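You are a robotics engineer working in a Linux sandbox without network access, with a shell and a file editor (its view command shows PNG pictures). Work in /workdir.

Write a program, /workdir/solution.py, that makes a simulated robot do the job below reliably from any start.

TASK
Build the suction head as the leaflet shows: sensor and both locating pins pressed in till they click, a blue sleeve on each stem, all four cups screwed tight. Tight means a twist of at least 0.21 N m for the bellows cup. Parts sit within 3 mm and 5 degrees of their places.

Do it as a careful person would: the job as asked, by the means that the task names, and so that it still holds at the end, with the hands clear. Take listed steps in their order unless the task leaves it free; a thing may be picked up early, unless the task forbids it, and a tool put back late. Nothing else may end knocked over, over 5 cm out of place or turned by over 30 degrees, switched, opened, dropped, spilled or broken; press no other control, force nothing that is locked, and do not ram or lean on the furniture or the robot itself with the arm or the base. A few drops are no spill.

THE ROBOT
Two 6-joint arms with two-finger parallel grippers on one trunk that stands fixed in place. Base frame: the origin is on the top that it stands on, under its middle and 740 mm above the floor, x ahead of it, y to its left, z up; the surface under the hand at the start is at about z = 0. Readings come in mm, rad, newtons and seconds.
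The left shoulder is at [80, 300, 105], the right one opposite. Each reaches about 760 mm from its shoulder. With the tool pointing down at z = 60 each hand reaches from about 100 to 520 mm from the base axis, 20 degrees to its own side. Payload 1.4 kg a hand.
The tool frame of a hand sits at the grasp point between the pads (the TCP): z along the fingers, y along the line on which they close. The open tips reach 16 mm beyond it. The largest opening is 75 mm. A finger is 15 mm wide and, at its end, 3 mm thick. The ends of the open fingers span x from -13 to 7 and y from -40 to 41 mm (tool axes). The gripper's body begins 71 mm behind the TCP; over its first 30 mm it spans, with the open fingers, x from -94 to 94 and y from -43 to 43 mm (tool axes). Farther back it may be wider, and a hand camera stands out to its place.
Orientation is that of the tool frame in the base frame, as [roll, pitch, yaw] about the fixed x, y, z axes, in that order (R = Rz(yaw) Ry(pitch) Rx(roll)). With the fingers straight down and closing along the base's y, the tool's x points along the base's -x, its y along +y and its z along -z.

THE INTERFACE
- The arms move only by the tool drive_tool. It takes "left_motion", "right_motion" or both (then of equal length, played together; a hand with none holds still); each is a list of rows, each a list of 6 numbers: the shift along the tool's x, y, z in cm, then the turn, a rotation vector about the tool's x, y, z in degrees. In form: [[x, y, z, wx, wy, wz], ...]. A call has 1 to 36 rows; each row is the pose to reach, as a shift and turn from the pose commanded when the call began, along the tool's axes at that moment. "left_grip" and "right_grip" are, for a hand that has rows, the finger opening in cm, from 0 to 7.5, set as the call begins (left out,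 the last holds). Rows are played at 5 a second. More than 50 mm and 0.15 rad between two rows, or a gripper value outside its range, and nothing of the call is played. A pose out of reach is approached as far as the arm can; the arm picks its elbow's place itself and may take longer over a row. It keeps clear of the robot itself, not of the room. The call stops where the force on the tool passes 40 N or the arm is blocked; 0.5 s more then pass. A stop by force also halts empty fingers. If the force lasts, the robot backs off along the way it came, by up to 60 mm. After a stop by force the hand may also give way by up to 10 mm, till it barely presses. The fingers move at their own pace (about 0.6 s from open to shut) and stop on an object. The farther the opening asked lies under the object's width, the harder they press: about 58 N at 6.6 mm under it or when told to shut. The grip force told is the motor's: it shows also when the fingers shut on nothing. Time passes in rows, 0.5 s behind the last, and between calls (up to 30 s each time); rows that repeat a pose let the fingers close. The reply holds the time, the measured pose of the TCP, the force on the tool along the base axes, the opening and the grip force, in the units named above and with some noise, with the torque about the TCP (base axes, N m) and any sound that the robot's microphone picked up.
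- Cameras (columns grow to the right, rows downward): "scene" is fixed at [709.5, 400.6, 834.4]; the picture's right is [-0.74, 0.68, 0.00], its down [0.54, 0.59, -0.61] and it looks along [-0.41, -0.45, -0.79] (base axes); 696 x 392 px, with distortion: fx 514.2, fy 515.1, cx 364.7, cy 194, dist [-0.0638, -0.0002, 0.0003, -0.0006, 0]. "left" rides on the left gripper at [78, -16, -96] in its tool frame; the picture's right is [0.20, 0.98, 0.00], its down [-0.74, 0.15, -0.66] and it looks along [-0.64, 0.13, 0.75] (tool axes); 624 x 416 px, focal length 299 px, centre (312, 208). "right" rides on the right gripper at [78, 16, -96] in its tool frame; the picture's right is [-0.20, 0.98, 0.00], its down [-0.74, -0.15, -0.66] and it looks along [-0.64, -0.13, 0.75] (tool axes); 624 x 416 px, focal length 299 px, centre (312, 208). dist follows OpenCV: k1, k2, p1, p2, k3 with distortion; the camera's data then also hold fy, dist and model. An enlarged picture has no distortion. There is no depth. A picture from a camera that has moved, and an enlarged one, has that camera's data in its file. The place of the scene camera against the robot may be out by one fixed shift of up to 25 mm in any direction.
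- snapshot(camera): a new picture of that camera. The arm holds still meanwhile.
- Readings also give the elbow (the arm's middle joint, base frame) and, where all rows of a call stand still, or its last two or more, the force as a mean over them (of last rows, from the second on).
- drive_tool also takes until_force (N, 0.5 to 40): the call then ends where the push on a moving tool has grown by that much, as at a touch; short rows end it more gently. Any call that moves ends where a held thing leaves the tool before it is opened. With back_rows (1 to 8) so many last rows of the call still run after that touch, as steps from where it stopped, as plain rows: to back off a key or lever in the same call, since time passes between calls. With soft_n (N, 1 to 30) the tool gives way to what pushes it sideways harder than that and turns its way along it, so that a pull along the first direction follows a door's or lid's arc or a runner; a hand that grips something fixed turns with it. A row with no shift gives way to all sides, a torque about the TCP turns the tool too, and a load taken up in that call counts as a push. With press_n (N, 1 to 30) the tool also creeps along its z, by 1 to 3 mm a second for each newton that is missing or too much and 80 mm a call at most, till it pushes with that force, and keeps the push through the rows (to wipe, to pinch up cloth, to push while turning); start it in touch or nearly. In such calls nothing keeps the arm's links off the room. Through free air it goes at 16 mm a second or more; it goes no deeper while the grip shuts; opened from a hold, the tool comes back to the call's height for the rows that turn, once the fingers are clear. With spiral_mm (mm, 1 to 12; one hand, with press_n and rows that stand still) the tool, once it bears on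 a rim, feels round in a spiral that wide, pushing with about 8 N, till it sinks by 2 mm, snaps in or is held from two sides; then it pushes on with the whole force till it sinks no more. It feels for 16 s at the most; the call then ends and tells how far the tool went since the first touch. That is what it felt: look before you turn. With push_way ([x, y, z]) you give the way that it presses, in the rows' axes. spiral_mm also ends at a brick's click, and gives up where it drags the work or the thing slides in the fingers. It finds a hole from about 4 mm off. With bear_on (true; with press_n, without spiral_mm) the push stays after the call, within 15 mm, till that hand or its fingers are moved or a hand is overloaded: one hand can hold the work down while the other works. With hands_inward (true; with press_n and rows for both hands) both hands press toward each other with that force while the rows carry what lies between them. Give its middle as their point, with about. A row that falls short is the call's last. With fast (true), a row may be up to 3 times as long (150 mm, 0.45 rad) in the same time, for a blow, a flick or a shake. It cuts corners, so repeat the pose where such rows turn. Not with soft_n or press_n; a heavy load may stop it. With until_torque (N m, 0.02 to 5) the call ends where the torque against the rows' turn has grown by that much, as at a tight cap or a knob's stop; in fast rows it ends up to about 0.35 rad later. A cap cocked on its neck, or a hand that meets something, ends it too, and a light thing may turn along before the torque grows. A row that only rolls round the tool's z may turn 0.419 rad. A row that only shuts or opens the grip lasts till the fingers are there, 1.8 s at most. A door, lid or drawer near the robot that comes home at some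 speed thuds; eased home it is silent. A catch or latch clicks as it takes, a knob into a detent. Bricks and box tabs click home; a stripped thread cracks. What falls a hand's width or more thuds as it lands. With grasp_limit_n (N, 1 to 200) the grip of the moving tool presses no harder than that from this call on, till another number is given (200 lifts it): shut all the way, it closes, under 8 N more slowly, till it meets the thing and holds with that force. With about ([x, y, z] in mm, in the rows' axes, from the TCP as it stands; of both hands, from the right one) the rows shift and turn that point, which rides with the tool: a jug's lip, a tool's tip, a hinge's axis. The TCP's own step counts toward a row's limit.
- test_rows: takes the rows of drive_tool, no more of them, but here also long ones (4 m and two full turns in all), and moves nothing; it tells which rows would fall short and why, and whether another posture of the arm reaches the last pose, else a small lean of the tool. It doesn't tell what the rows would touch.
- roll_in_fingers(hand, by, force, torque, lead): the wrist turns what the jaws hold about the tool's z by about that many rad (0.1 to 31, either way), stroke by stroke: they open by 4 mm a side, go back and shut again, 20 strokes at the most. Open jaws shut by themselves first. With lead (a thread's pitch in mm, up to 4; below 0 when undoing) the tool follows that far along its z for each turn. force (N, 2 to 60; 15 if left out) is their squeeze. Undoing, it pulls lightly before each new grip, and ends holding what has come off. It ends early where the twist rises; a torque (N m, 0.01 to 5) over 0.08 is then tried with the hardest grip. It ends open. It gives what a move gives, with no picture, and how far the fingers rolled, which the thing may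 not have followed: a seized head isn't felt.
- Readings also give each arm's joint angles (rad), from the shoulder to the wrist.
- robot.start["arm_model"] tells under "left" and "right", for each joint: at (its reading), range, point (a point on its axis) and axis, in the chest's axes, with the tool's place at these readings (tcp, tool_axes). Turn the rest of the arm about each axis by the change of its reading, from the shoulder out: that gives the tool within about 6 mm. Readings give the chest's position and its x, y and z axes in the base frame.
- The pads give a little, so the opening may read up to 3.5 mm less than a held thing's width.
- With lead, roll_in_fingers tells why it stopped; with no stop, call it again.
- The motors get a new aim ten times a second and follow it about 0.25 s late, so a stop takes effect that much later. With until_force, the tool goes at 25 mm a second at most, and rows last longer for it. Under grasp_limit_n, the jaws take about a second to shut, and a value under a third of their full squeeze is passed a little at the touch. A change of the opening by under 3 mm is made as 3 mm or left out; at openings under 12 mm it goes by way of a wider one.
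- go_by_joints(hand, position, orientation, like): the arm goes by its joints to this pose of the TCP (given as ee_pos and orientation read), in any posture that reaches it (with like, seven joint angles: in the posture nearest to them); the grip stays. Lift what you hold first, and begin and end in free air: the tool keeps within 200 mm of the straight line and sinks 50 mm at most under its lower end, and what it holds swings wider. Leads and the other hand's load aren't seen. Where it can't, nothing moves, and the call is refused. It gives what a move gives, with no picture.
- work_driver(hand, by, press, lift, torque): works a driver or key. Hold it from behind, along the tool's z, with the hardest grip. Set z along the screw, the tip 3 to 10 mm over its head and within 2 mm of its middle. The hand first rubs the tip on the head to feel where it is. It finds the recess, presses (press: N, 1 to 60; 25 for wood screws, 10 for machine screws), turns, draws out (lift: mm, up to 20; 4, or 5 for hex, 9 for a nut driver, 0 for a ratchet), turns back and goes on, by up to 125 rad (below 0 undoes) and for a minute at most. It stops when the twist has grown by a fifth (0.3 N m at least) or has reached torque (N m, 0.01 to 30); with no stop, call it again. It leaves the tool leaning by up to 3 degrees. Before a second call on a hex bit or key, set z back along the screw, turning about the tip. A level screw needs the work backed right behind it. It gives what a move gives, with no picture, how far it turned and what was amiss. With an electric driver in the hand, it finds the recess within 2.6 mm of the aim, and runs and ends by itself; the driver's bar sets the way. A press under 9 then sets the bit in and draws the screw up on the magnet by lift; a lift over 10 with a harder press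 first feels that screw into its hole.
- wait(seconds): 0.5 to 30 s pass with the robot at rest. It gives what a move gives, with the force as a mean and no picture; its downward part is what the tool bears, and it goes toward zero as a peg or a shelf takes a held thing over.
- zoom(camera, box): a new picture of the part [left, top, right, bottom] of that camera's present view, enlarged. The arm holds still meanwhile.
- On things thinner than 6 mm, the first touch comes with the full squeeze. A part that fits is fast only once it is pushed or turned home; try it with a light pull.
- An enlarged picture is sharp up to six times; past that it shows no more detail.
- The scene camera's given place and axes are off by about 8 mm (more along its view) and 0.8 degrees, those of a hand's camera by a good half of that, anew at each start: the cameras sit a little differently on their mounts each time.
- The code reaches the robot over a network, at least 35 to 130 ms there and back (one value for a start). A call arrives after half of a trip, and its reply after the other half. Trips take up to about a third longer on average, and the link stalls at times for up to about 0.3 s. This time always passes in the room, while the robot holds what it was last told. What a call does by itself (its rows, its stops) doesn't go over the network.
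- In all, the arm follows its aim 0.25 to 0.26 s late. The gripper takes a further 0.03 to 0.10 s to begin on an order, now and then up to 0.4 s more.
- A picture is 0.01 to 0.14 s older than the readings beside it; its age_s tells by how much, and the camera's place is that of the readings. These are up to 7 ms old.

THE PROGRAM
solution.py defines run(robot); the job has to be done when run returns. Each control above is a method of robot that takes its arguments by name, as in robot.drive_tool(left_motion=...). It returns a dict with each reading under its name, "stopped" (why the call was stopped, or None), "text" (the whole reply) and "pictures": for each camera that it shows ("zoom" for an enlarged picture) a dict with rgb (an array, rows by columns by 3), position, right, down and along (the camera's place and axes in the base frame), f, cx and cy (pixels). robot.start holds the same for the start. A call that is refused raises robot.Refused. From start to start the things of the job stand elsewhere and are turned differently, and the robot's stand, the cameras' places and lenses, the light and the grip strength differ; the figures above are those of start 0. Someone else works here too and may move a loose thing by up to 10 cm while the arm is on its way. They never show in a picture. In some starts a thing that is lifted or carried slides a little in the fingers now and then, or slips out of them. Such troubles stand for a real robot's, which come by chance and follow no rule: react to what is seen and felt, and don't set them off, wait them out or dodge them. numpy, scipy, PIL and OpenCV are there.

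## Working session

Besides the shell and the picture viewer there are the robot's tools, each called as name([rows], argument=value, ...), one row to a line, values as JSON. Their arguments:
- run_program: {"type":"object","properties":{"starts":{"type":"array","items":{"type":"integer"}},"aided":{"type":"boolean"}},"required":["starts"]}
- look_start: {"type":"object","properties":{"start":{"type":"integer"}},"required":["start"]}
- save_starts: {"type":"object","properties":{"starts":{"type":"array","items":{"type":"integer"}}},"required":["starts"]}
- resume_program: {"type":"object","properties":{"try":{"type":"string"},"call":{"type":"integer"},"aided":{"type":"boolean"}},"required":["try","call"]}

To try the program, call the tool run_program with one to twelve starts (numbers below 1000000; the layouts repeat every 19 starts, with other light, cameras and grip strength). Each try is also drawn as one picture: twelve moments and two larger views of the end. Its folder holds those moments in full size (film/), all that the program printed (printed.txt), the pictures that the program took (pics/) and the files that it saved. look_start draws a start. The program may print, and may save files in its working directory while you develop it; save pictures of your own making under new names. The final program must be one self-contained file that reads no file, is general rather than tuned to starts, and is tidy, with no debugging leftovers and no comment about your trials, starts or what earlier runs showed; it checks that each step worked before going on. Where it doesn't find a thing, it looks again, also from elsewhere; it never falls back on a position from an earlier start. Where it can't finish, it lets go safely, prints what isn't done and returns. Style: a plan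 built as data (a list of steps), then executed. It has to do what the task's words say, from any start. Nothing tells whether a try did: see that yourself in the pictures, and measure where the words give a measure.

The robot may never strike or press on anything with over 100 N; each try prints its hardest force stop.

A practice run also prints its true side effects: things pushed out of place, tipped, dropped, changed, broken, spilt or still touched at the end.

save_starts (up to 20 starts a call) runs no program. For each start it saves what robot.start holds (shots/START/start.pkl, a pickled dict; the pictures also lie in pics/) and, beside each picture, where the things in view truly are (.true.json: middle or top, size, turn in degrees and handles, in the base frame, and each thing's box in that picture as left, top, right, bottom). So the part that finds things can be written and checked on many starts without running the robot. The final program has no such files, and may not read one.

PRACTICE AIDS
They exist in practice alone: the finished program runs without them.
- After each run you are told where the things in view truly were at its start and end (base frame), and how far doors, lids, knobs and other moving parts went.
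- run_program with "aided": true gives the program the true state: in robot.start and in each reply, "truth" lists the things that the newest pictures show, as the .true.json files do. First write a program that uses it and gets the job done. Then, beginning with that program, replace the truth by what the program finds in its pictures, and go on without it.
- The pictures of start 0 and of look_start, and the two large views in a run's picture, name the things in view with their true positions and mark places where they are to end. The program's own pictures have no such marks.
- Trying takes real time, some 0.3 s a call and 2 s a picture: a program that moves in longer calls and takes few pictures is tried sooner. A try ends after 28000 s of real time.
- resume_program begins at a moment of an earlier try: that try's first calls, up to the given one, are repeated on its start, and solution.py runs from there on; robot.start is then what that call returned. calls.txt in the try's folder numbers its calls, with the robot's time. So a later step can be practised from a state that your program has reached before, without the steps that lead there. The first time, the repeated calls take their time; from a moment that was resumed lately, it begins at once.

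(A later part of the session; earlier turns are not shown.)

```bash
cd /workdir; ls; ls runs | tail -20
```

```text
build.py
cal.py
cal2.py
cal3.py
calls.py
dev.py
devtail.py
dv.py
dv2.py
dv3.py
dv4.py
dv5.py
e.py
e1.py
e2.py
e3.py
e4.py
e5.py
ed.py
f1.py
f2.py
f3.py
f4.py
f5.py
f6.py
f7.py
f8.py
fr.py
fr2.py
g1.py
k1.py
kin0.py
l1.py
lint.py
maps.py
mont.py
o1.txt
o2.txt
p1.py
p2.py
p3.py
p4.py
p5.py
p6.py
p7.py
p8.py
pics
q1.py
q10.py
q11.py
q12.py
q13.py
q14.py
q15.py
q16.py
q17.py
q18.py
q19.py
q2.py
q20.py
q21.py
q3.py
q4.py
q5.py
q6.py
q7.py
q8.py
q9.py
r1.py
r2.py
replay.py
runs
shots
show.py
solution.py
src
src_018
src_019
src_020
src_021
src_024
src_033
src_035
src_037
start0
t1.py
t2.py
t3.py
t4.py
t5.py
t6.py
t7.py
t8.py
u1.py
u2.py
u3.pkl
u3.py
u4.py
u5.py
u6.py
v
vis0.py
w1.py
x1.py
xlib.py
y1.py
y2.py
037_start413
037_start414
037_start415
037_start416
037_start417
037_start418
037_start419
037_start420
038_start421
038_start422
038_start423
038_start424
038_start425
038_start426
038_start427
038_start428
038_start429
038_start430
038_start431
038_start432
```

```bash
cd /workdir && cp -r src src_038 && cp solution.py final_038.py && sed -n 1,420p solution.py
```

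```text
"""Builds the suction head: sensor, two locating pins, four sleeves, four cups.

Lengths are in mm and angles in rad. A pose is a 4 x 4 matrix. Every part is found with the
scene camera, measured with the hand camera before the grip and again in the fingers, and
lined up with the plate as the same camera sees it.
"""
import functools
import itertools
import re
from contextlib import suppress
from dataclasses import dataclass

import cv2
import numpy as np
from scipy.sparse.csgraph import dijkstra
from scipy.spatial.transform import Rotation

UP = np.array([0.0, 0.0, 1.0])
DEG = np.pi / 180


class Setback(Exception):
    """An attempt that did not work; it may be made again."""


class Stop(Setback):
    """A move that ended before its last row."""


# ---------------------------------------------------------------- poses

def turn(axis, angle):
    """Rotation matrix about the x, y or z axis."""
    c, s = np.cos(angle), np.sin(angle)
    return np.array({"x": [[1, 0, 0], [0, c, -s], [0, s, c]],
                     "y": [[c, 0, s], [0, 1, 0], [-s, 0, c]],
                     "z": [[c, -s, 0], [s, c, 0], [0, 0, 1]]}[axis])


def pose(position=(0, 0, 0), axes=None):
    matrix = np.eye(4)
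    matrix[:3, 3] = position
    if axes is not None:
        matrix[:3, :3] = axes
    return matrix


def small_pose(six):
    """Pose from a shift and a rotation vector."""
    return pose(six[:3], cv2.Rodrigues(np.array(six[3:], float))[0])


def six_of(matrix):
    return np.r_[matrix[:3, 3], Rotation.from_matrix(matrix[:3, :3]).as_rotvec()]


def inverse(matrix):
    return pose(-matrix[:3, :3].T @ matrix[:3, 3], matrix[:3, :3].T)


def apply(matrix, points):
    return np.asarray(points, float) @ matrix[:3, :3].T + matrix[:3, 3]


def shifted(matrix, offset):
    return pose(matrix[:3, 3] + offset, matrix[:3, :3])


def flat_pose(x, y, yaw=0.0, z=0.0):
    return pose((x, y, z), turn("z", yaw))


def bearing(vector):
    return np.arctan2(vector[1], vector[0])


def norm(vector):
    return np.linalg.norm(vector, axis=-1)


def unit(vector):
    return vector / np.maximum(norm(vector), 1e-9)[..., None]


def wrapped(angle):
    return (angle + np.pi) % (2 * np.pi) - np.pi


def jacobian(function, x, step=1e-4):
    value = function(x)
    return value, np.stack([(function(x + step * e) - value) / step for e in np.eye(len(x))], -1)


# ---------------------------------------------------------------- shapes

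def ring(radius, height, spacing, centre=(0, 0)):
    """Points and tangents of a level circle."""
    count = max(12, int(2 * np.pi * radius / spacing))
    angle = np.arange(count) * 2 * np.pi / count
    c, s = np.cos(angle), np.sin(angle)
    return (np.c_[centre[0] + radius * c, centre[1] + radius * s, np.full(count, height)],
            np.c_[-s, c, np.zeros(count)])


def line(start, end, spacing):
    """Points and tangents of a straight edge."""
    start, end = np.asarray(start, float), np.asarray(end, float)
    count = max(2, int(norm(end - start) / spacing))
    share = (np.arange(count)[:, None] + 0.5) / count
    return start + share * (end - start), np.tile(unit(end - start), (count, 1))


def joined(edges):
    return np.vstack([e[0] for e in edges]), np.vstack([e[1] for e in edges])


class Turned:
    """A turned part: its outline is (radius, height) pairs from the foot upward."""

    def __init__(self, outline, rings, flanks):
        self.outline = np.array(outline, float)
        self.rings, self.flanks = rings, flanks
        self.radius, self.height = self.outline.max(0)

    def edges(self, eye, spacing=1.5):
        """The rims and flanks that show from the eye, in the part's own frame."""
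        found = [ring(r, h, spacing) for r, h in self.rings]
        for index in self.flanks:
            (r0, h0), (r1, h1) = self.outline[index:index + 2]
            cosine = (r0 + (r1 - r0) / (h1 - h0) * (eye[2] - h0)) / max(norm(eye[:2]), 1e-6)
            for side in (-1, 1) if abs(cosine) < 1 else ():
                out = turn("z", bearing(eye) + side * np.arccos(cosine))[:, 0]
                found.append(line(out * r0 + UP * h0, out * r1 + UP * h1, spacing))
        points, tangents = joined(found)
        shown = ~self.hides(points, eye, -0.12)
        return points[shown], tangents[shown]

    def hides(self, points, eye, margin):
        """Which points the part, grown by the margin, covers as seen from the eye."""
        rays = unit(eye - points)
        middle = np.sum((UP * self.height / 2 - points) * rays, 1)
        span = np.hypot(self.radius, self.height / 2) + margin
        hidden = norm(points + middle[:, None] * rays - UP * self.height / 2) < span
        along = np.maximum(middle[hidden, None] + np.linspace(-span, span, 64), 0.6)
        walk = points[hidden, None] + along[..., None] * rays[hidden, None]
        level = walk[..., 2]
        wall = np.interp(level, self.outline[:, 1], self.outline[:, 0]) + margin
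        inside = (norm(walk[..., :2]) < wall) & (level > -margin) & (level < self.height + margin)
        hidden[hidden] = inside.any(1)
        return hidden

    def hull(self, low=0.0, high=99.0):
        """Points on the surface between two heights."""
        return np.vstack([ring(r, h, 3)[0] for r, h in self.outline if low <= h <= high])


class Slab:
    """A flat block with holes; its frame lies in the middle of its top."""

    def __init__(self, half_length, half_width, thickness, holes):
        self.half = np.array([half_length, half_width])
        self.thickness, self.holes = thickness, holes
        self.corners = np.array([(1, 1, 0), (-1, 1, 0), (-1, -1, 0), (1, -1, 0)]) * [*self.half, 0]

    def edges(self, eye, spacing=3.0):
        found = [ring(radius, 0, spacing / 2, centre) for centre, radius in self.holes]
        for start, end in zip(self.corners, np.roll(self.corners, -1, 0)):
            outside = (eye - start) @ unit(np.cross(end - start, UP))
            face = outside * self.thickness / eye[2]
            if face > 0:
                found.append(line(start - UP * self.thickness, end - UP * self.thickness, spacing))
            if face <= 0 or face > 2.5:
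                found.append(line(start, end, spacing))
        return joined(found)

    def hides(self, points, eye, margin):
        rays = eye - points
        low, high = np.r_[-self.half, -self.thickness] - margin, np.r_[self.half, 0] + margin
        with np.errstate(divide="ignore", invalid="ignore"):
            a, b = (low - points) / rays, (high - points) / rays
        return np.maximum(np.minimum(a, b).max(1), 0) < np.maximum(a, b).min(1)

    def hull(self):
        return np.vstack([self.corners, self.corners - UP * self.thickness])


class Group:
    """Shapes at fixed poses in one frame; they hide each other, as do the screens."""

    def __init__(self, members, screens=()):
        self.members, self.screens = list(members), list(screens)

    def edges(self, eye):
        found = []
        for index, (shape, place) in enumerate(self.members):
            points, tangents = shape.edges(apply(inverse(place), eye))
            points, tangents = apply(place, points), tangents @ place[:3, :3].T
            others = [m for k, m in enumerate(self.members) if k != index and isinstance(m[0], Turned)]
            for other, at in others + self.screens:
                back = inverse(at)
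                shown = ~other.hides(apply(back, points), apply(back, eye), 0.8)
                points, tangents = points[shown], tangents[shown]
            found.append((points, tangents))
        return joined(found)


# ---------------------------------------------------------------- the things of the job

SLEEVE = Turned([(10.5, 0), (10.5, 22)], rings=[(10.5, 0), (10.5, 22), (4.5, 22)], flanks=[0])
SENSOR = Turned([(8, 0), (9, 1), (9, 11.99), (12, 12), (12, 49.5), (10.6, 49.51), (10.6, 55), (9.5, 56)],
                rings=[(9, 1), (12, 12), (12, 49.5), (10.6, 55)], flanks=[1, 3])
PIN = Turned([(4.5, 0), (6, 2), (6, 11.99), (9, 12), (9, 42), (3, 58)],
             rings=[(6, 2), (9, 12), (3, 58)], flanks=[1, 3, 4])
CUP = Turned([(15.9, 0), (15.9, 14.2), (9, 14.21), (12.9, 17.9), (9, 22), (12.9, 26), (9, 30), (14.8, 36.6),
              (14.8, 37.4)], rings=[(15.9, 0), (15.9, 14.2), (12.9, 17.9), (12.9, 26), (14.8, 37.1)], flanks=[0])
STEM = Turned([(3.95, 0), (3.95, 29.4), (3.3, 30)], rings=[(3.95, 0), (3.3, 30)], flanks=[0])
PLATE_TOP = 58.0
STEM_PLACES = [(x, y) for x in (-68, 68) for y in (-36, 36)]
PIN_PLACES = [(0, -42), (0, 42)]
PLATE = Slab(92, 58, 15.3, [((0, 0), 9.3)] + [(seat, 6.3) for seat in PIN_PLACES])
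PLATE_BLOCK = Slab(91, 57, 19, [])
FLANGE = Turned([(50, 0), (50, 10), (36, 10.01), (36, 39)], rings=[], flanks=[])
FITTING = np.array([(x, y, z) for x in (90, 116) for y in (-8, 8) for z in (-16, 0)], float)
HOLDER_TOP, HOLDER_DEPTH = 20.0, 12.0
HOLDER = Slab(80, 28, 20, [((0, 0), 9.3), ((-55, 0), 6.3), ((55, 0), 6.3)])
BOARD = pose((0, -96.5, 0), turn("x", np.arctan2(265, 134.5)))
BOARD_HEIGHT = 297
DRAWINGS = [(-147, 198, 80, 34, 1.0), (-49, 198, 80, 34, 0.5), (49, 198, 80, 34, 0.5), (148, 198, 80, 34, 0.5),
            (-148, 42, 70, 30, 0.3), (-25, 55, 100, 40, 0.7), (121, 66, 126, 83, 1.0)]
LEAFLET_FACES = [((1, 0, 0), 210), ((-1, 0, 0), 210), ((0, -0.892, 0.452), 86), ((0, 0.976, 0.217), 94), (UP, 265)]
LEAFLET_CORNERS = np.array([(x, y, z) for x in (-210, 210) for y, z in ((-96.5, 0), (38, 265), (96.5, 0))])
MAST = np.array([(*point, 30) for point in np.linspace((0, 0, 70), (-148, 0, 555), 14)]
                + [(0, 0, 25, 48), (-150, 0, 605, 32), (-115, -48, 655, 38), (-115, 10, 655, 38)])


@dataclass(frozen=True)
class Kind:
    """A kind of part. It is held at the height hold, or up to spare higher by a hand that leans.

    Its foot meets its seat at the height mouth over the plate, is surely in it at the depth bite, and ends at home.
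    """
    name: str
    count: int
    shape: Turned
    width: float
    hold: float
    spare: float
    mouth: float
    bite: float
    home: float

    def resting(self, spot, heading=0.0, tip=0.0):
        """The pose of such a part that rests with its middle over the spot, tipped toward the heading."""
        axes, (radii, heights) = turn("z", heading) @ turn("y", tip), self.shape.outline.T
        lowest = (heights * np.cos(tip) - radii * abs(np.sin(tip))).min()
        return pose(spot - axes[:, 2] * (1, 1, 0) * self.shape.height / 2 - UP * lowest, axes)


SENSORS = Kind("sensor", 1, SENSOR, width=24, hold=28, spare=14, mouth=0, bite=3, home=-12)
PINS = Kind("locating pin", 2, PIN, width=18, hold=27, spare=11, mouth=0, bite=3, home=-12)
SLEEVES = Kind("sleeve", 4, SLEEVE, width=21, hold=11, spare=4, mouth=30, bite=3, home=0)
CUPS = Kind("cup", 4, CUP, width=31, hold=8, spare=4, mouth=30, bite=2, home=22)
HOLDER_SLOTS = [(PINS, -55), (SENSORS, 0), (PINS, 55)]


class Fingers:
    """The two fingers at an opening, in the tool's frame."""

    TIP = 16.0

    def __init__(self, opening):
        self.opening = opening

    def corner(self, side, x, outward, z):
        return np.array([x, side * (self.opening / 2 + outward), z])

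    def edges(self, eye):
        outer = [(7, 2.5, 14), (7, 7.0, -12.1), (7, 18.4, -40)]
        inner = [(7, 2.5, 14), (7, 0, 16), (-4.8, 0, 16), (-16.8, 0, 2.6), (-43.2, 0, -35)]
        return joined([line(self.corner(side, *a), self.corner(side, *b), 1.5)
                       for side in (-1, 1) for path in (outer, inner) for a, b in zip(path, path[1:])])

    def hulls(self):
        """Convex pieces that cover the fingers and the body behind them."""
        tip = [(7, 0, 16), (7, 3, 16), (-5, 0, 16), (-5, 3, 16)]
        waist = [(7, 0, -12), (7, 7, -12), (-28, 0, -12), (-28, 7, -12)]
        root = [(x, outward, z) for x in (8, -60) for outward in (0, 25) for z in (-50, -64)]
        body = [(x, y, z) for x in (10, -94) for y in (-65, 65) for z in (-54, -75)]
        return [np.array([self.corner(side, *p) for p in piece])
                for side in (-1, 1) for piece in (tip + waist, waist + root)] + [np.array(body, float)]


# ---------------------------------------------------------------- pictures

def picture_from(robot, camera, box=None):
    if box is None:
        return robot.snapshot(camera=camera)["pictures"][camera]
    return robot.zoom(camera=camera, box=box)["pictures"]["zoom"]


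class View:
    """One picture with its camera's data. Points are in the camera's frame unless named as room points."""

    def __init__(self, picture):
        self.rgb = np.ascontiguousarray(picture["rgb"][..., :3])
        self.f, self.centre = picture["f"], np.array([picture["cx"], picture["cy"]]) - 0.5
        if picture.get("dist") is not None:
            lens = np.array([[self.f, 0, self.centre[0]],
                             [0, picture.get("fy", self.f), self.centre[1]], [0, 0, 1]])
            ideal = np.array([[self.f, 0, self.centre[0]], [0, self.f, self.centre[1]], [0, 0, 1]])
            self.rgb = cv2.undistort(self.rgb, lens, np.array(picture["dist"], float), None, ideal)
        u, _, v = np.linalg.svd(np.array([picture["right"], picture["down"], picture["along"]]).T)
        self.told = self.camera = pose(picture["position"], u @ v)
        self.size = np.array(self.rgb.shape[1::-1])
        self.smooth = cv2.GaussianBlur(self.rgb.astype(np.float32), (0, 0), 0.9)
        self.slopes = None
        self.blocked = np.zeros(self.rgb.shape[:2], np.uint8)

    def ratio(self, upper, lower):
        """The logarithm of one colour channel over another."""
        return np.log((self.smooth[..., upper] + 8) / (self.smooth[..., lower] + 8))

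    def orange(self):
        return np.clip((self.ratio(0, 2) - 0.35) / 0.5, 0, 1)

    def coarse(self, feature, shrink):
        """A smaller view that shows a feature, 0 to 1, in place of the colours."""
        size = tuple(int(v) for v in self.size // shrink)
        crop = (slice(size[1] * shrink), slice(size[0] * shrink))
        grey = cv2.resize(np.float32(feature[crop]) * 40, size, interpolation=cv2.INTER_AREA)
        cx, cy = (self.centre + 0.5) / shrink
        right, down, along, position = self.told[:3].T
        view = View(dict(rgb=np.dstack([grey] * 3), f=self.f / shrink, cx=cx, cy=cy,
                         right=right, down=down, along=along, position=position))
        view.blocked = cv2.dilate(cv2.resize(self.blocked[crop], size), np.ones((3, 3), np.uint8))
        return view

    def pixels(self, points):
        return points[..., :2] / np.maximum(points[..., 2:], 1.0) * self.f + self.centre

    def local(self, room_points):
        return apply(inverse(self.camera), room_points)

    def sample(self, image, pixels):
        table = np.ascontiguousarray(pixels, np.float32).reshape(len(pixels), -1, 2)
        found = np.concatenate([cv2.remap(image, table[k:k + 30000], None, cv2.INTER_LINEAR,
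                                          borderMode=cv2.BORDER_REPLICATE) for k in range(0, len(table), 30000)])
        return found.reshape(pixels.shape[:-1] + image.shape[2:])

    def read(self, feature, room_points):
        """The feature at the room points; 0 where they are out of view."""
        seen = self.local(room_points)
        pixels = self.pixels(seen)
        inside = ((pixels > 1) & (pixels < self.size - 2)).all(-1) & (seen[..., 2] > 40)
        return self.sample(np.float32(feature), pixels) * inside

    def is_open(self, pixels):
        """Which pixels lie in the picture and not on the robot."""
        inside = ((pixels > 3) & (pixels < self.size - 4)).all(-1)
        cell = np.clip(pixels, 0, self.size - 1).astype(int)
        return inside & (self.blocked[cell[..., 1], cell[..., 0]] == 0)

    def covered_by(self, room_points, grow=0.0):
        """Which pixels the hull of the points covers, grown by some pixels."""
        seen, mask = self.local(room_points), np.zeros_like(self.blocked)
        if seen[:, 2].max() > 1:
            corners = cv2.convexHull(np.clip(self.pixels(seen) * 16, -2e5, 2e5).astype(np.int32))
            cv2.fillConvexPoly(mask, corners, 1, shift=4)
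            cv2.polylines(mask, [corners], True, 1, max(1, int(2 * grow)), shift=4)
        return mask

    def block(self, room_points, grow=2.0):
        self.blocked |= self.covered_by(room_points, grow)

    def box_round(self, room_points, margin=12):
        """The box of the picture that shows these points."""
        pixels = self.pixels(self.local(room_points))
        half = self.size * np.clip(((np.ptp(pixels, axis=0) / 2 + margin) / self.size).max(), 0.1, 0.5)
        middle = np.clip((pixels.min(0) + pixels.max(0)) / 2, half, self.size - half)
        return [int(v) for v in (*(middle - half), *(middle + half))]

    def block_balls(self, balls, grow):
        for centre, radius in zip(self.local(balls[:, :3]), balls[:, 3] + grow):
            pixel = self.pixels(centre)
            if centre[2] > radius and np.abs(pixel).max() < 3000:
                cv2.circle(self.blocked, (int(pixel[0]), int(pixel[1])), int(self.f * radius / centre[2]), 1, -1)

    def outline(self, place, points, tangents):
        """Pixels and normals of a shape's edges, and which of them can be seen."""
        seen = apply(place, points)
        pixels = self.pixels(seen)
        along = unit(self.pixels(apply(place, points + 0.1 * tangents)) - pixels)
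        return pixels, np.c_[-along[:, 1], along[:, 0]], self.is_open(pixels) & (seen[:, 2] > 15)

    def edge_score(self, pixels, normals):
        """How plainly the picture shows edges with these normals at these pixels, 0 to 1."""
        if self.slopes is None:
            soft = cv2.GaussianBlur(self.smooth, (0, 0), 0.9)
            du, dv = (cv2.Sobel(soft, cv2.CV_32F, *order) / 8 for order in ((1, 0), (0, 1)))
            self.slopes = np.dstack([(du * du).sum(2), (du * dv).sum(2), (dv * dv).sum(2)])
        uu, uv, vv = np.moveaxis(self.sample(self.slopes, pixels), -1, 0)
        a, b = normals.T
        across = np.sqrt(np.maximum(a * a * uu + 2 * a * b * uv + b * b * vv, 0))
        along = np.sqrt(np.maximum(uu + vv - across ** 2, 0))
        return np.maximum(across - 1.5 * along, 0) / (across + 2.5)

    def nearest_edges(self, pixels, normals, reach):
        """Offsets along the normals to the colour edges within reach, and their strengths."""
        steps = np.arange(-reach - 1, reach + 1.01, 0.5)
        across = pixels[:, None] + steps[:, None] * normals[:, None]
        sideways = np.c_[normals[:, 1], -normals[:, 0]][:, None]
        colour = sum(self.sample(self.smooth, across + k * sideways) for k in (-1.2, 0, 1.2)) / 3
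        slope, steps = norm(colour[:, 2:] - colour[:, :-2]), steps[1:-1]
        peak = np.zeros(slope.shape, bool)
        peak[:, 1:-1] = (slope[:, 1:-1] >= slope[:, 2:]) & (slope[:, 1:-1] > slope[:, :-2])
        merit = peak * np.sqrt(slope) * np.exp(-0.5 * (steps / (0.7 * reach)) ** 2)
        best, row = np.clip(merit.argmax(1), 1, len(steps) - 2), np.arange(len(pixels))
        before, top, after = slope[row, best - 1], slope[row, best], slope[row, best + 1]
        fine = np.clip(0.25 * (before - after) / np.minimum(before - 2 * top + after, -1e-6), -0.5, 0.5)
        return steps[best] + fine, top * peak[row, best]
```

run_program(starts=[433,434,435,436,437,438,439,440,441,442,443,444])

```text
start 433: the program ran to its end; ended at 1351 s after 699 calls; force stops 0; side effects: none; picture: runs/039_start433/film.png
truly, at the start (base frame, mm): spacer sleeve middle [196.0, -147.0, 11.0], turned -74.0 degrees; spacer sleeve middle [255.0, -95.0, 11.0], turned -18.0 degrees; spacer sleeve middle [473.0, -392.0, 11.0], turned -76.0 degrees; spacer sleeve middle [432.0, -322.0, 11.0], turned -20.0 degrees; bellows cup middle [119.0, -174.0, 19.0], turned -173.0 degrees; bellows cup middle [306.0, -22.0, 19.0], turned -160.0 degrees; bellows cup middle [587.0, -414.0, 19.0], turned -107.0 degrees; locating pin middle [475.0, -232.0, 37.0], turned -104.0 degrees; locating pin middle [582.0, -258.0, 37.0], turned -104.0 degrees; part sensor middle [528.0, -245.0, 36.0], turned -104.0 degrees; leaflet middle [517.0, 34.0, 133.0], turned -44.0 degrees
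truly, at the end (base frame, mm): spacer sleeve middle [285.0, -169.0, 69.0], turned -117.0 degrees; spacer sleeve middle [432.0, -215.0, 69.0], turned 114.0 degrees; spacer sleeve middle [337.0, -118.0, 69.0], turned 49.0 degrees; bellows cup middle [337.0, -119.0, 98.0], turned -73.0 degrees; bellows cup middle [286.0, -170.0, 98.0], turned -80.0 degrees; bellows cup middle [433.0, -215.0, 98.0], turned -28.0 degrees; locating pin middle [329.0, -222.0, 75.0], turned -165.0 degrees; locating pin middle [389.0, -163.0, 75.0], turned -74.0 degrees; part sensor middle [359.0, -192.0, 74.0], turned 26.0 degrees; leaflet middle [517.0, 34.0, 133.0], turned -44.0 degrees; pin holder middle [528.0, -245.0, 10.0], turned -14.0 degrees
The suction head is built.

start 434: the program ran to its end; ended at 1330 s after 669 calls; force stops 0; side effects: none; picture: runs/039_start434/film.png
truly, at the start (base frame, mm): spacer sleeve middle [218.0, -185.0, 11.0], turned -41.0 degrees; spacer sleeve middle [156.0, -136.0, 11.0], turned -82.0 degrees; spacer sleeve middle [329.0, -302.0, 11.0], turned -56.0 degrees; spacer sleeve middle [368.0, -341.0, 11.0], turned -34.0 degrees; bellows cup middle [71.0, -103.0, 19.0], turned -111.0 degrees; bellows cup middle [169.0, 20.0, 19.0], turned -126.0 degrees; bellows cup middle [425.0, -510.0, 19.0], turned -168.0 degrees; bellows cup middle [509.0, -383.0, 19.0], turned -165.0 degrees; locating pin middle [553.0, -318.0, 37.0], turned -132.0 degrees; locating pin middle [635.0, -391.0, 37.0], turned -132.0 degrees; part sensor middle [594.0, -354.0, 36.0], turned -132.0 degrees; leaflet middle [456.0, -16.0, 133.0], turned -57.0 degrees
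truly, at the end (base frame, mm): spacer sleeve middle [433.0, -215.0, 69.0], turned 103.0 degrees; spacer sleeve middle [285.0, -170.0, 69.0], turned -100.0 degrees; spacer sleeve middle [336.0, -119.0, 69.0], turned 69.0 degrees; bellows cup middle [337.0, -119.0, 98.0], turned -71.0 degrees; bellows cup middle [286.0, -170.0, 98.0], turned -14.0 degrees; bellows cup middle [433.0, -215.0, 98.0], turned -83.0 degrees; locating pin middle [330.0, -222.0, 75.0], turned -122.0 degrees; locating pin middle [389.0, -163.0, 75.0], turned -169.0 degrees; part sensor middle [359.0, -192.0, 74.0], turned -92.0 degrees; leaflet middle [456.0, -16.0, 133.0], turned -57.0 degrees
The suction head is built.

start 435: the program ran to its end; ended at 1230 s after 648 calls; force stops 0; side effects: none; picture: runs/039_start435/film.png
truly, at the start (base frame, mm): spacer sleeve middle [404.0, 0.0, 11.0], turned -57.0 degrees; spacer sleeve middle [277.0, -118.0, 11.0], turned -121.0 degrees; spacer sleeve middle [229.0, -436.0, 11.0], turned -127.0 degrees; spacer sleeve middle [295.0, -363.0, 11.0], turned -62.0 degrees; bellows cup middle [166.0, -113.0, 19.0], turned -141.0 degrees; bellows cup middle [339.0, 28.0, 19.0], turned -163.0 degrees; bellows cup middle [293.0, -493.0, 19.0], turned 166.0 degrees; bellows cup middle [421.0, -391.0, 19.0], turned 173.0 degrees; locating pin middle [502.0, -442.0, 37.0], turned 173.0 degrees; locating pin middle [489.0, -551.0, 37.0], turned 173.0 degrees; part sensor middle [495.0, -496.0, 36.0], turned 173.0 degrees; pin holder middle [495.0, -496.0, 10.0], turned -97.0 degrees; leaflet middle [582.0, -66.0, 133.0], turned -92.0 degrees
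truly, at the end (base frame, mm): spacer sleeve middle [404.0, -308.0, 69.0], turned -67.0 degrees; spacer sleeve middle [332.0, -172.0, 69.0], turned -164.0 degrees; spacer sleeve middle [403.0, -172.0, 69.0], turned -52.0 degrees; spacer sleeve middle [331.0, -308.0, 69.0], turned 25.0 degrees; bellows cup middle [332.0, -308.0, 98.0], turned 158.0 degrees; bellows cup middle [404.0, -308.0, 98.0], turned 126.0 degrees; bellows cup middle [404.0, -172.0, 98.0], turned -178.0 degrees; bellows cup middle [332.0, -172.0, 98.0], turned -66.0 degrees; locating pin middle [326.0, -240.0, 75.0], turned -161.0 degrees; locating pin middle [410.0, -240.0, 75.0], turned -167.0 degrees; part sensor middle [368.0, -240.0, 74.0], turned -167.0 degrees; leaflet middle [582.0, -66.0, 133.0], turned -92.0 degrees; pin holder middle [495.0, -496.0, 10.0], turned -97.0 degrees
The suction head is built.

start 436: the program ran to its end; ended at 1287 s after 689 calls; force stops 0; side effects: none; picture: runs/039_start436/film.png
truly, at the start (base frame, mm): spacer sleeve middle [353.0, 398.0, 11.0], turned -63.0 degrees; spacer sleeve middle [147.0, 101.0, 11.0], turned -73.0 degrees; spacer sleeve middle [226.0, 30.0, 11.0], turned -84.0 degrees; bellows cup middle [231.0, 470.0, 19.0], turned 172.0 degrees; bellows cup middle [297.0, 490.0, 19.0], turned -166.0 degrees; bellows cup middle [143.0, 47.0, 19.0], turned -147.0 degrees; bellows cup middle [438.0, -49.0, 19.0], turned 169.0 degrees; locating pin middle [413.0, 131.0, 37.0], turned -163.0 degrees; locating pin middle [445.0, 26.0, 37.0], turned -163.0 degrees; part sensor middle [429.0, 79.0, 36.0], turned -163.0 degrees; leaflet middle [594.0, 286.0, 133.0], turned -89.0 degrees; pin holder middle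 [429.0, 79.0, 10.0], turned -73.0 degrees
truly, at the end (base frame, mm): spacer sleeve middle [354.0, 142.0, 69.0], turned 170.0 degrees; spacer sleeve middle [281.0, 142.0, 69.0], turned -153.0 degrees; bellows cup middle [354.0, 278.0, 98.0], turned -148.0 degrees; bellows cup middle [282.0, 278.0, 98.0], turned -111.0 degrees; bellows cup middle [282.0, 142.0, 98.0], turned -87.0 degrees; bellows cup middle [354.0, 142.0, 98.0], turned -130.0 degrees; locating pin middle [360.0, 210.0, 75.0], turned -40.0 degrees; part sensor middle [318.0, 210.0, 74.0], turned 169.0 degrees; pin holder middle [429.0, 79.0, 10.0], turned -73.0 degrees; leaflet middle [594.0, 286.0, 133.0], turned -89.0 degrees
The suction head is built.

start 437: the program ran to its end; ended at 1418 s after 776 calls; force stops 0; side effects: none; picture: runs/039_start437/film.png
truly, at the start (base frame, mm): spacer sleeve middle [498.0, 76.0, 11.0], turned 171.0 degrees; spacer sleeve middle [538.0, -44.0, 11.0], turned -178.0 degrees; spacer sleeve middle [278.0, 68.0, 11.0], turned -176.0 degrees; spacer sleeve middle [211.0, 36.0, 11.0], turned -164.0 degrees; bellows cup middle [623.0, 10.0, 19.0], turned 122.0 degrees; bellows cup middle [616.0, -59.0, 19.0], turned 78.0 degrees; bellows cup middle [181.0, 94.0, 19.0], turned 69.0 degrees; bellows cup middle [87.0, 72.0, 19.0], turned 54.0 degrees; locating pin middle [260.0, -161.0, 37.0], turned 73.0 degrees; locating pin middle [154.0, -129.0, 37.0], turned 73.0 degrees; part sensor middle [207.0, -145.0, 36.0], turned 73.0 degrees; leaflet middle [436.0, -341.0, 133.0], turned -177.0 degrees; pin holder middle [207.0, -145.0, 10.0], turned 163.0 degrees
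truly, at the end (base frame, mm): spacer sleeve middle [292.0, -104.0, 69.0], turned -174.0 degrees; spacer sleeve middle [292.0, -32.0, 69.0], turned 62.0 degrees; spacer sleeve middle [428.0, -32.0, 69.0], turned 45.0 degrees; spacer sleeve middle [428.0, -104.0, 69.0], turned 72.0 degrees; bellows cup middle [292.0, -104.0, 98.0], turned -156.0 degrees; bellows cup middle [292.0, -32.0, 98.0], turned 138.0 degrees; bellows cup middle [428.0, -32.0, 98.0], turned 72.0 degrees; bellows cup middle [428.0, -104.0, 98.0], turned 32.0 degrees; locating pin middle [360.0, -110.0, 75.0], turned 42.0 degrees; locating pin middle [359.0, -26.0, 75.0], turned 137.0 degrees; part sensor middle [360.0, -68.0, 74.0], turned 101.0 degrees; pin holder middle [207.0, -145.0, 10.0], turned 163.0 degrees; leaflet middle [436.0, -341.0, 133.0], turned -177.0 degrees
The suction head is built.

start 438: the program ran to its end; ended at 1188 s after 633 calls; force stops 0; side effects: none; picture: runs/039_start438/film.png
truly, at the start (base frame, mm): spacer sleeve middle [245.0, -185.0, 11.0], turned -81.0 degrees; spacer sleeve middle [172.0, -136.0, 11.0], turned -111.0 degrees; spacer sleeve middle [320.0, -530.0, 11.0], turned -102.0 degrees; spacer sleeve middle [255.0, -426.0, 11.0], turned -53.0 degrees; bellows cup middle [366.0, -139.0, 19.0], turned 153.0 degrees; bellows cup middle [379.0, 14.0, 19.0], turned 179.0 degrees; bellows cup middle [177.0, -436.0, 19.0], turned -159.0 degrees; bellows cup middle [211.0, -547.0, 19.0], turned 164.0 degrees; locating pin middle [418.0, -363.0, 37.0], turned 162.0 degrees; locating pin middle [384.0, -468.0, 37.0], turned 162.0 degrees; part sensor middle [401.0, -416.0, 36.0], turned 162.0 degrees; pin holder middle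 [401.0, -416.0, 10.0], turned -108.0 degrees
truly, at the end (base frame, mm): spacer sleeve middle [354.0, -358.0, 69.0], turned 163.0 degrees; spacer sleeve middle [282.0, -221.0, 69.0], turned -126.0 degrees; spacer sleeve middle [354.0, -222.0, 69.0], turned -45.0 degrees; spacer sleeve middle [282.0, -359.0, 69.0], turned 8.0 degrees; bellows cup middle [282.0, -222.0, 98.0], turned -120.0 degrees; bellows cup middle [354.0, -358.0, 98.0], turned -145.0 degrees; bellows cup middle [282.0, -358.0, 98.0], turned -122.0 degrees; bellows cup middle [354.0, -222.0, 98.0], turned -55.0 degrees; locating pin middle [360.0, -290.0, 75.0], turned -135.0 degrees; locating pin middle [276.0, -290.0, 76.0], turned -53.0 degrees; part sensor middle [318.0, -290.0, 74.0], turned -174.0 degrees; pin holder middle [401.0, -416.0, 10.0], turned -108.0 degrees; leaflet middle [582.0, -183.0, 133.0], turned -94.0 degrees
The suction head is built.

start 439: the program ran to its end; ended at 1394 s after 738 calls; force stops 0; side effects: none; picture: runs/039_start439/film.png
truly, at the start (base frame, mm): spacer sleeve middle [222.0, -119.0, 11.0], turned -46.0 degrees; spacer sleeve middle [286.0, -8.0, 11.0], turned -46.0 degrees; spacer sleeve middle [368.0, -359.0, 11.0], turned -51.0 degrees; spacer sleeve middle [434.0, -344.0, 11.0], turned -47.0 degrees; bellows cup middle [65.0, -66.0, 19.0], turned -127.0 degrees; bellows cup middle [200.0, 16.0, 19.0], turned -150.0 degrees; bellows cup middle [415.0, -467.0, 19.0], turned -100.0 degrees; bellows cup middle [570.0, -404.0, 19.0], turned -159.0 degrees; locating pin middle [490.0, -239.0, 37.0], turned -133.0 degrees; locating pin middle [570.0, -313.0, 37.0], turned -133.0 degrees; part sensor middle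 [530.0, -276.0, 36.0], turned -133.0 degrees; leaflet middle [490.0, 12.0, 133.0], turned -49.0 degrees
truly, at the end (base frame, mm): spacer sleeve middle [381.0, -266.0, 69.0], turned -152.0 degrees; spacer sleeve middle [432.0, -215.0, 69.0], turned -119.0 degrees; spacer sleeve middle [336.0, -119.0, 69.0], turned 14.0 degrees; spacer sleeve middle [285.0, -170.0, 69.0], turned 2.0 degrees; bellows cup middle [337.0, -119.0, 98.0], turned 103.0 degrees; bellows cup middle [433.0, -215.0, 98.0], turned -139.0 degrees; bellows cup middle [286.0, -170.0, 98.0], turned 52.0 degrees; bellows cup middle [382.0, -266.0, 98.0], turned -96.0 degrees; locating pin middle [330.0, -222.0, 75.0], turned 155.0 degrees; locating pin middle [388.0, -163.0, 75.0], turned -153.0 degrees; part sensor middle [359.0, -192.0, 74.0], turned -4.0 degrees; pin holder middle [530.0, -276.0, 10.0], turned -43.0 degrees; leaflet middle [490.0, 12.0, 133.0], turned -49.0 degrees
The suction head is built.

start 440: the program ran to its end; ended at 1230 s after 657 calls; force stops 0; side effects: none; picture: runs/039_start440/film.png
truly, at the start (base frame, mm): spacer sleeve middle [232.0, 283.0, 11.0], turned -150.0 degrees; spacer sleeve middle [436.0, 216.0, 11.0], turned -102.0 degrees; spacer sleeve middle [79.0, -10.0, 11.0], turned -109.0 degrees; spacer sleeve middle [188.0, 51.0, 11.0], turned -109.0 degrees; bellows cup middle [309.0, 311.0, 19.0], turned 148.0 degrees; bellows cup middle [454.0, 311.0, 19.0], turned 109.0 degrees; bellows cup middle [60.0, -147.0, 19.0], turned 116.0 degrees; bellows cup middle [93.0, -92.0, 19.0], turned 131.0 degrees; locating pin middle [298.0, -79.0, 37.0], turned 125.0 degrees; locating pin middle [208.0, -142.0, 37.0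], turned 125.0 degrees; part sensor middle [253.0, -111.0, 36.0], turned 125.0 degrees; pin holder middle [253.0, -111.0, 10.0], turned -145.0 degrees; leaflet middle [578.0, 48.0, 133.0], turned -123.0 degrees
truly, at the end (base frame, mm): spacer sleeve middle [229.0, 42.0, 69.0], turned 77.0 degrees; spacer sleeve middle [279.0, -9.0, 69.0], turned -95.0 degrees; bellows cup middle [280.0, -8.0, 98.0], turned -134.0 degrees; bellows cup middle [229.0, 42.0, 98.0], turned 82.0 degrees; locating pin middle [332.0, 35.0, 75.0], turned -6.0 degrees; pin holder middle [253.0, -111.0, 10.0], turned -144.0 degrees; leaflet middle [578.0, 48.0, 133.0], turned -123.0 degrees
The suction head is built.

start 441: the program ran to its end; ended at 1385 s after 719 calls; force stops 0; side effects: none; picture: runs/039_start441/film.png
truly, at the start (base frame, mm): spacer sleeve middle [307.0, 236.0, 11.0], turned -95.0 degrees; spacer sleeve middle [338.0, 291.0, 11.0], turned -123.0 degrees; spacer sleeve middle [105.0, -21.0, 11.0], turned -86.0 degrees; spacer sleeve middle [235.0, 20.0, 11.0], turned -50.0 degrees; bellows cup middle [251.0, 243.0, 19.0], turned 142.0 degrees; bellows cup middle [426.0, 267.0, 19.0], turned -165.0 degrees; bellows cup middle [294.0, -210.0, 19.0], turned -169.0 degrees; bellows cup middle [212.0, -161.0, 19.0], turned -148.0 degrees; locating pin middle [430.0, -124.0, 37.0], turned 150.0 degrees; locating pin middle [374.0, -219.0, 37.0], turned 150.0 degrees; part sensor middle [402.0, -171.0, 36.0], turned 150.0 degrees; pin holder middle [402.0, -171.0, 10.0], turned -120.0 degrees; leaflet middle [566.0, 223.0, 133.0], turned -90.0 degrees
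truly, at the end (base frame, mm): spacer sleeve middle [353.0, 42.0, 69.0], turned 49.0 degrees; spacer sleeve middle [354.0, 179.0, 69.0], turned 175.0 degrees; spacer sleeve middle [282.0, 178.0, 69.0], turned -7.0 degrees; spacer sleeve middle [282.0, 42.0, 69.0], turned 68.0 degrees; bellows cup middle [282.0, 42.0, 98.0], turned 56.0 degrees; bellows cup middle [282.0, 178.0, 98.0], turned 170.0 degrees; bellows cup middle [354.0, 42.0, 98.0], turned -77.0 degrees; bellows cup middle [354.0, 178.0, 98.0], turned -99.0 degrees; locating pin middle [359.0, 109.0, 75.0], turned -156.0 degrees; locating pin middle [276.0, 110.0, 75.0], turned 169.0 degrees; part sensor middle [318.0, 110.0, 74.0], turned 150.0 degrees; pin holder middle [402.0, -171.0, 10.0], turned -120.0 degrees; leaflet middle [566.0, 223.0, 133.0], turned -90.0 degrees
The suction head is built.

start 442: the program ran to its end; ended at 1308 s after 684 calls; force stops 0; side effects: none; picture: runs/039_start442/film.png
truly, at the start (base frame, mm): spacer sleeve middle [115.0, -125.0, 11.0], turned -23.0 degrees; spacer sleeve middle [371.0, -52.0, 11.0], turned -48.0 degrees; spacer sleeve middle [320.0, -431.0, 11.0], turned -51.0 degrees; bellows cup middle [52.0, -77.0, 19.0], turned -101.0 degrees; bellows cup middle [311.0, 4.0, 19.0], turned -140.0 degrees; bellows cup middle [381.0, -412.0, 19.0], turned -113.0 degrees; bellows cup middle [474.0, -448.0, 19.0], turned -168.0 degrees; locating pin middle [553.0, -276.0, 37.0], turned -149.0 degrees; locating pin middle [609.0, -371.0, 37.0], turned -149.0 degrees; part sensor middle [581.0, -324.0, 36.0], turned -149.0 degrees; leaflet middle [548.0, -19.0, 133.0], turned -44.0 degrees
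truly, at the end (base frame, mm): spacer sleeve middle [285.0, -169.0, 69.0], turned -55.0 degrees; spacer sleeve middle [381.0, -266.0, 69.0], turned -57.0 degrees; spacer sleeve middle [336.0, -118.0, 69.0], turned 85.0 degrees; spacer sleeve middle [432.0, -215.0, 69.0], turned -70.0 degrees; bellows cup middle [433.0, -215.0, 98.0], turned -4.0 degrees; bellows cup middle [382.0, -266.0, 98.0], turned 114.0 degrees; bellows cup middle [286.0, -170.0, 98.0], turned 32.0 degrees; bellows cup middle [337.0, -119.0, 98.0], turned -67.0 degrees; locating pin middle [329.0, -222.0, 75.0], turned -141.0 degrees; locating pin middle [389.0, -163.0, 75.0], turned 172.0 degrees; part sensor middle [359.0, -192.0, 74.0], turned -160.0 degrees; leaflet middle [548.0, -19.0, 133.0], turned -44.0 degrees; pin holder middle [581.0, -324.0, 10.0], turned -60.0 degrees
The suction head is built.

start 443: the program ran to its end; ended at 1322 s after 687 calls; force stops 0; side effects: none; picture: runs/039_start443/film.png
truly, at the start (base frame, mm): spacer sleeve middle [273.0, -99.0, 11.0], turned -34.0 degrees; spacer sleeve middle [360.0, -63.0, 11.0], turned -21.0 degrees; spacer sleeve middle [377.0, -381.0, 11.0], turned -45.0 degrees; spacer sleeve middle [445.0, -405.0, 11.0], turned -19.0 degrees; bellows cup middle [231.0, 4.0, 19.0], turned -97.0 degrees; bellows cup middle [70.0, -73.0, 19.0], turned -151.0 degrees; bellows cup middle [463.0, -456.0, 19.0], turned -140.0 degrees; bellows cup middle [525.0, -422.0, 19.0], turned -144.0 degrees; locating pin middle [520.0, -202.0, 37.0], turned -134.0 degrees; locating pin middle [599.0, -279.0, 37.0], turned -134.0 degrees; part sensor middle [559.0, -241.0, 36.0], turned -134.0 degrees; pin holder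 middle [559.0, -241.0, 10.0], turned -44.0 degrees; leaflet middle [503.0, 33.0, 133.0], turned -47.0 degrees
truly, at the end (base frame, mm): spacer sleeve middle [432.0, -215.0, 69.0], turned 141.0 degrees; spacer sleeve middle [382.0, -265.0, 69.0], turned -70.0 degrees; spacer sleeve middle [285.0, -169.0, 69.0], turned 20.0 degrees; spacer sleeve middle [336.0, -118.0, 69.0], turned -26.0 degrees; bellows cup middle [433.0, -215.0, 98.0], turned -91.0 degrees; bellows cup middle [337.0, -119.0, 98.0], turned -36.0 degrees; bellows cup middle [286.0, -170.0, 98.0], turned 55.0 degrees; bellows cup middle [382.0, -266.0, 98.0], turned -82.0 degrees; locating pin middle [329.0, -222.0, 75.0], turned -3.0 degrees; locating pin middle [389.0, -162.0, 75.0], turned 154.0 degrees; part sensor middle [359.0, -192.0, 74.0], turned -93.0 degrees; leaflet middle [503.0, 33.0, 133.0], turned -47.0 degrees; pin holder middle [559.0, -241.0, 10.0], turned -44.0 degrees
The suction head is built.

start 444: the program ran to its end; ended at 1279 s after 716 calls; force stops 0; side effects: none; picture: runs/039_start444/film.png
truly, at the start (base frame, mm): spacer sleeve middle [201.0, -129.0, 11.0], turned -42.0 degrees; spacer sleeve middle [139.0, -178.0, 11.0], turned -29.0 degrees; spacer sleeve middle [314.0, -334.0, 11.0], turned -45.0 degrees; spacer sleeve middle [456.0, -367.0, 11.0], turned -17.0 degrees; bellows cup middle [211.0, 18.0, 19.0], turned -136.0 degrees; bellows cup middle [91.0, -41.0, 19.0], turned -154.0 degrees; bellows cup middle [367.0, -420.0, 19.0], turned -138.0 degrees; bellows cup middle [517.0, -451.0, 19.0], turned -105.0 degrees; locating pin middle [485.0, -225.0, 37.0], turned -139.0 degrees; locating pin middle [557.0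, -308.0, 37.0], turned -139.0 degrees; part sensor middle [521.0, -266.0, 36.0], turned -139.0 degrees; leaflet middle [502.0, 9.0, 133.0], turned -36.0 degrees
truly, at the end (base frame, mm): spacer sleeve middle [382.0, -266.0, 69.0], turned -125.0 degrees; spacer sleeve middle [336.0, -119.0, 69.0], turned -32.0 degrees; spacer sleeve middle [432.0, -214.0, 69.0], turned -89.0 degrees; spacer sleeve middle [286.0, -169.0, 69.0], turned 34.0 degrees; bellows cup middle [337.0, -119.0, 98.0], turned -2.0 degrees; bellows cup middle [433.0, -215.0, 98.0], turned 129.0 degrees; bellows cup middle [286.0, -170.0, 98.0], turned 13.0 degrees; bellows cup middle [382.0, -266.0, 98.0], turned 40.0 degrees; locating pin middle [389.0, -163.0, 75.0], turned -62.0 degrees; locating pin middle [329.0, -222.0, 75.0], turned -133.0 degrees; part sensor middle [359.0, -192.0, 74.0], turned 1.0 degrees; pin holder middle [522.0, -266.0, 10.0], turned -50.0 degrees; leaflet middle [502.0, 9.0, 133.0], turned -36.0 degrees
The suction head is built.
```

View /workdir/runs/039_start440/film.png

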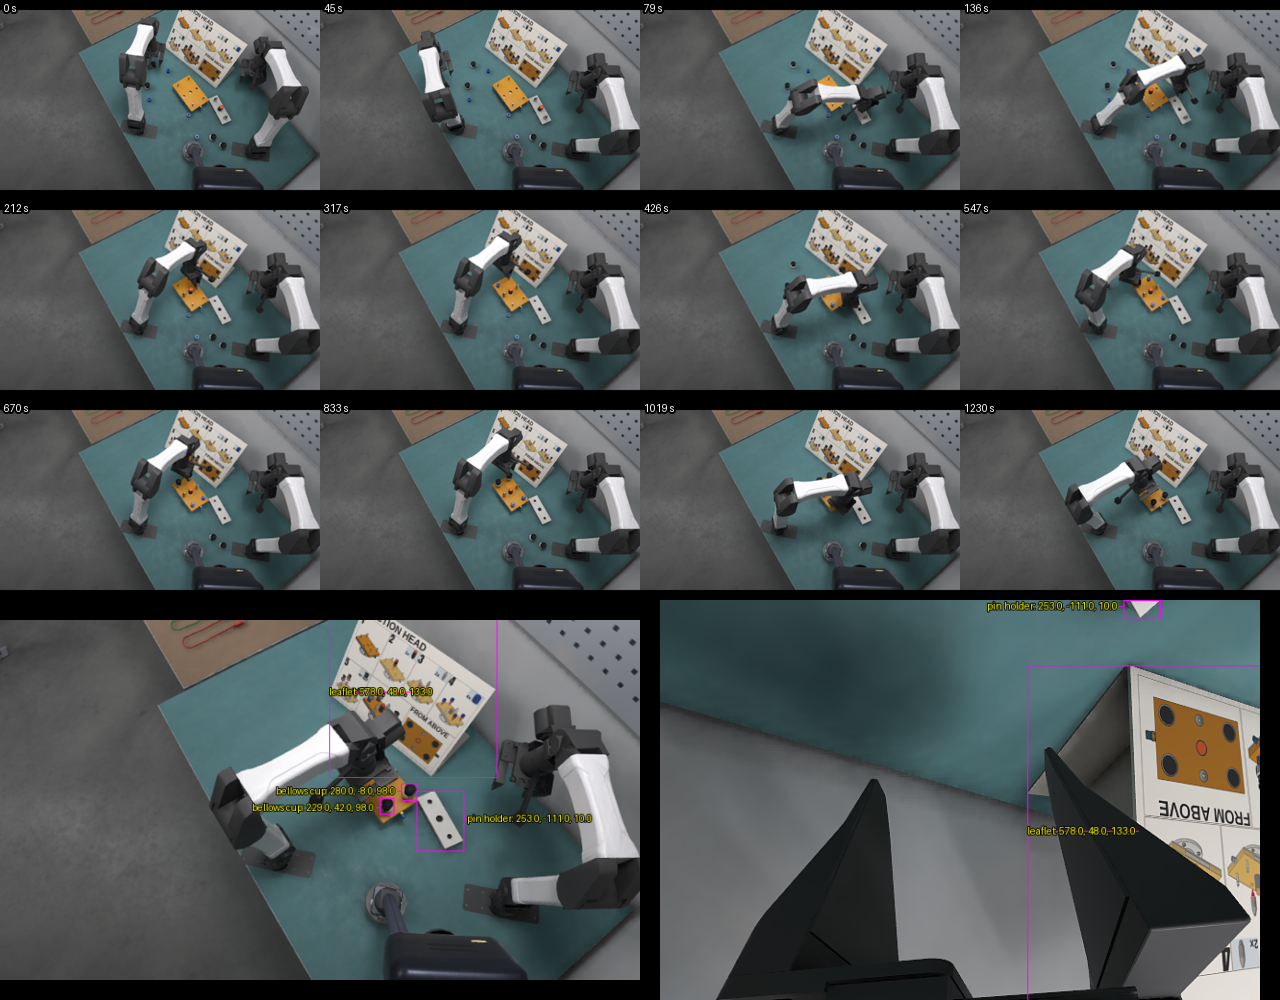

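```bash
cd /workdir && ls runs/039_start440 runs/039_start440/film && ls runs/039_start440/pics | tail -8 && tail -15 runs/039_start440/calls.txt | cut -c1-250; cat runs/039_start4*/printed.txt
```

```text
runs/039_start440:
calls.txt
film
film.png
pics
printed.txt
solution.py

runs/039_start440/film:
00_0s.png
01_45s.png
02_79s.png
03_136s.png
04_212s.png
05_317s.png
06_426s.png
07_547s.png
08_670s.png
09_833s.png
10_1019s.png
11_1230s.png
661_left.json
661_left.png
662_zoom.json
662_zoom.png
707_left.json
707_left.png
708_zoom.json
708_zoom.png
643 1197.9 s drive_tool
644 1198.9 s drive_tool
645 1200.2 s drive_tool
646 1207.4 s drive_tool
647 1208.8 s drive_tool
648 1214.8 s drive_tool
649 1216.0 s drive_tool
650 1217.2 s drive_tool
651 1218.4 s drive_tool
652 1219.3 s drive_tool
653 1220.7 s drive_tool
654 1223.9 s drive_tool
655 1224.0 s snapshot
656 1224.1 s zoom
657 1229.5 s drive_tool
The suction head is built.
The suction head is built.
The suction head is built.
The suction head is built.
The suction head is built.
The suction head is built.
The suction head is built.
The suction head is built.
The suction head is built.
The suction head is built.
The suction head is built.
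The suction head is built.
```

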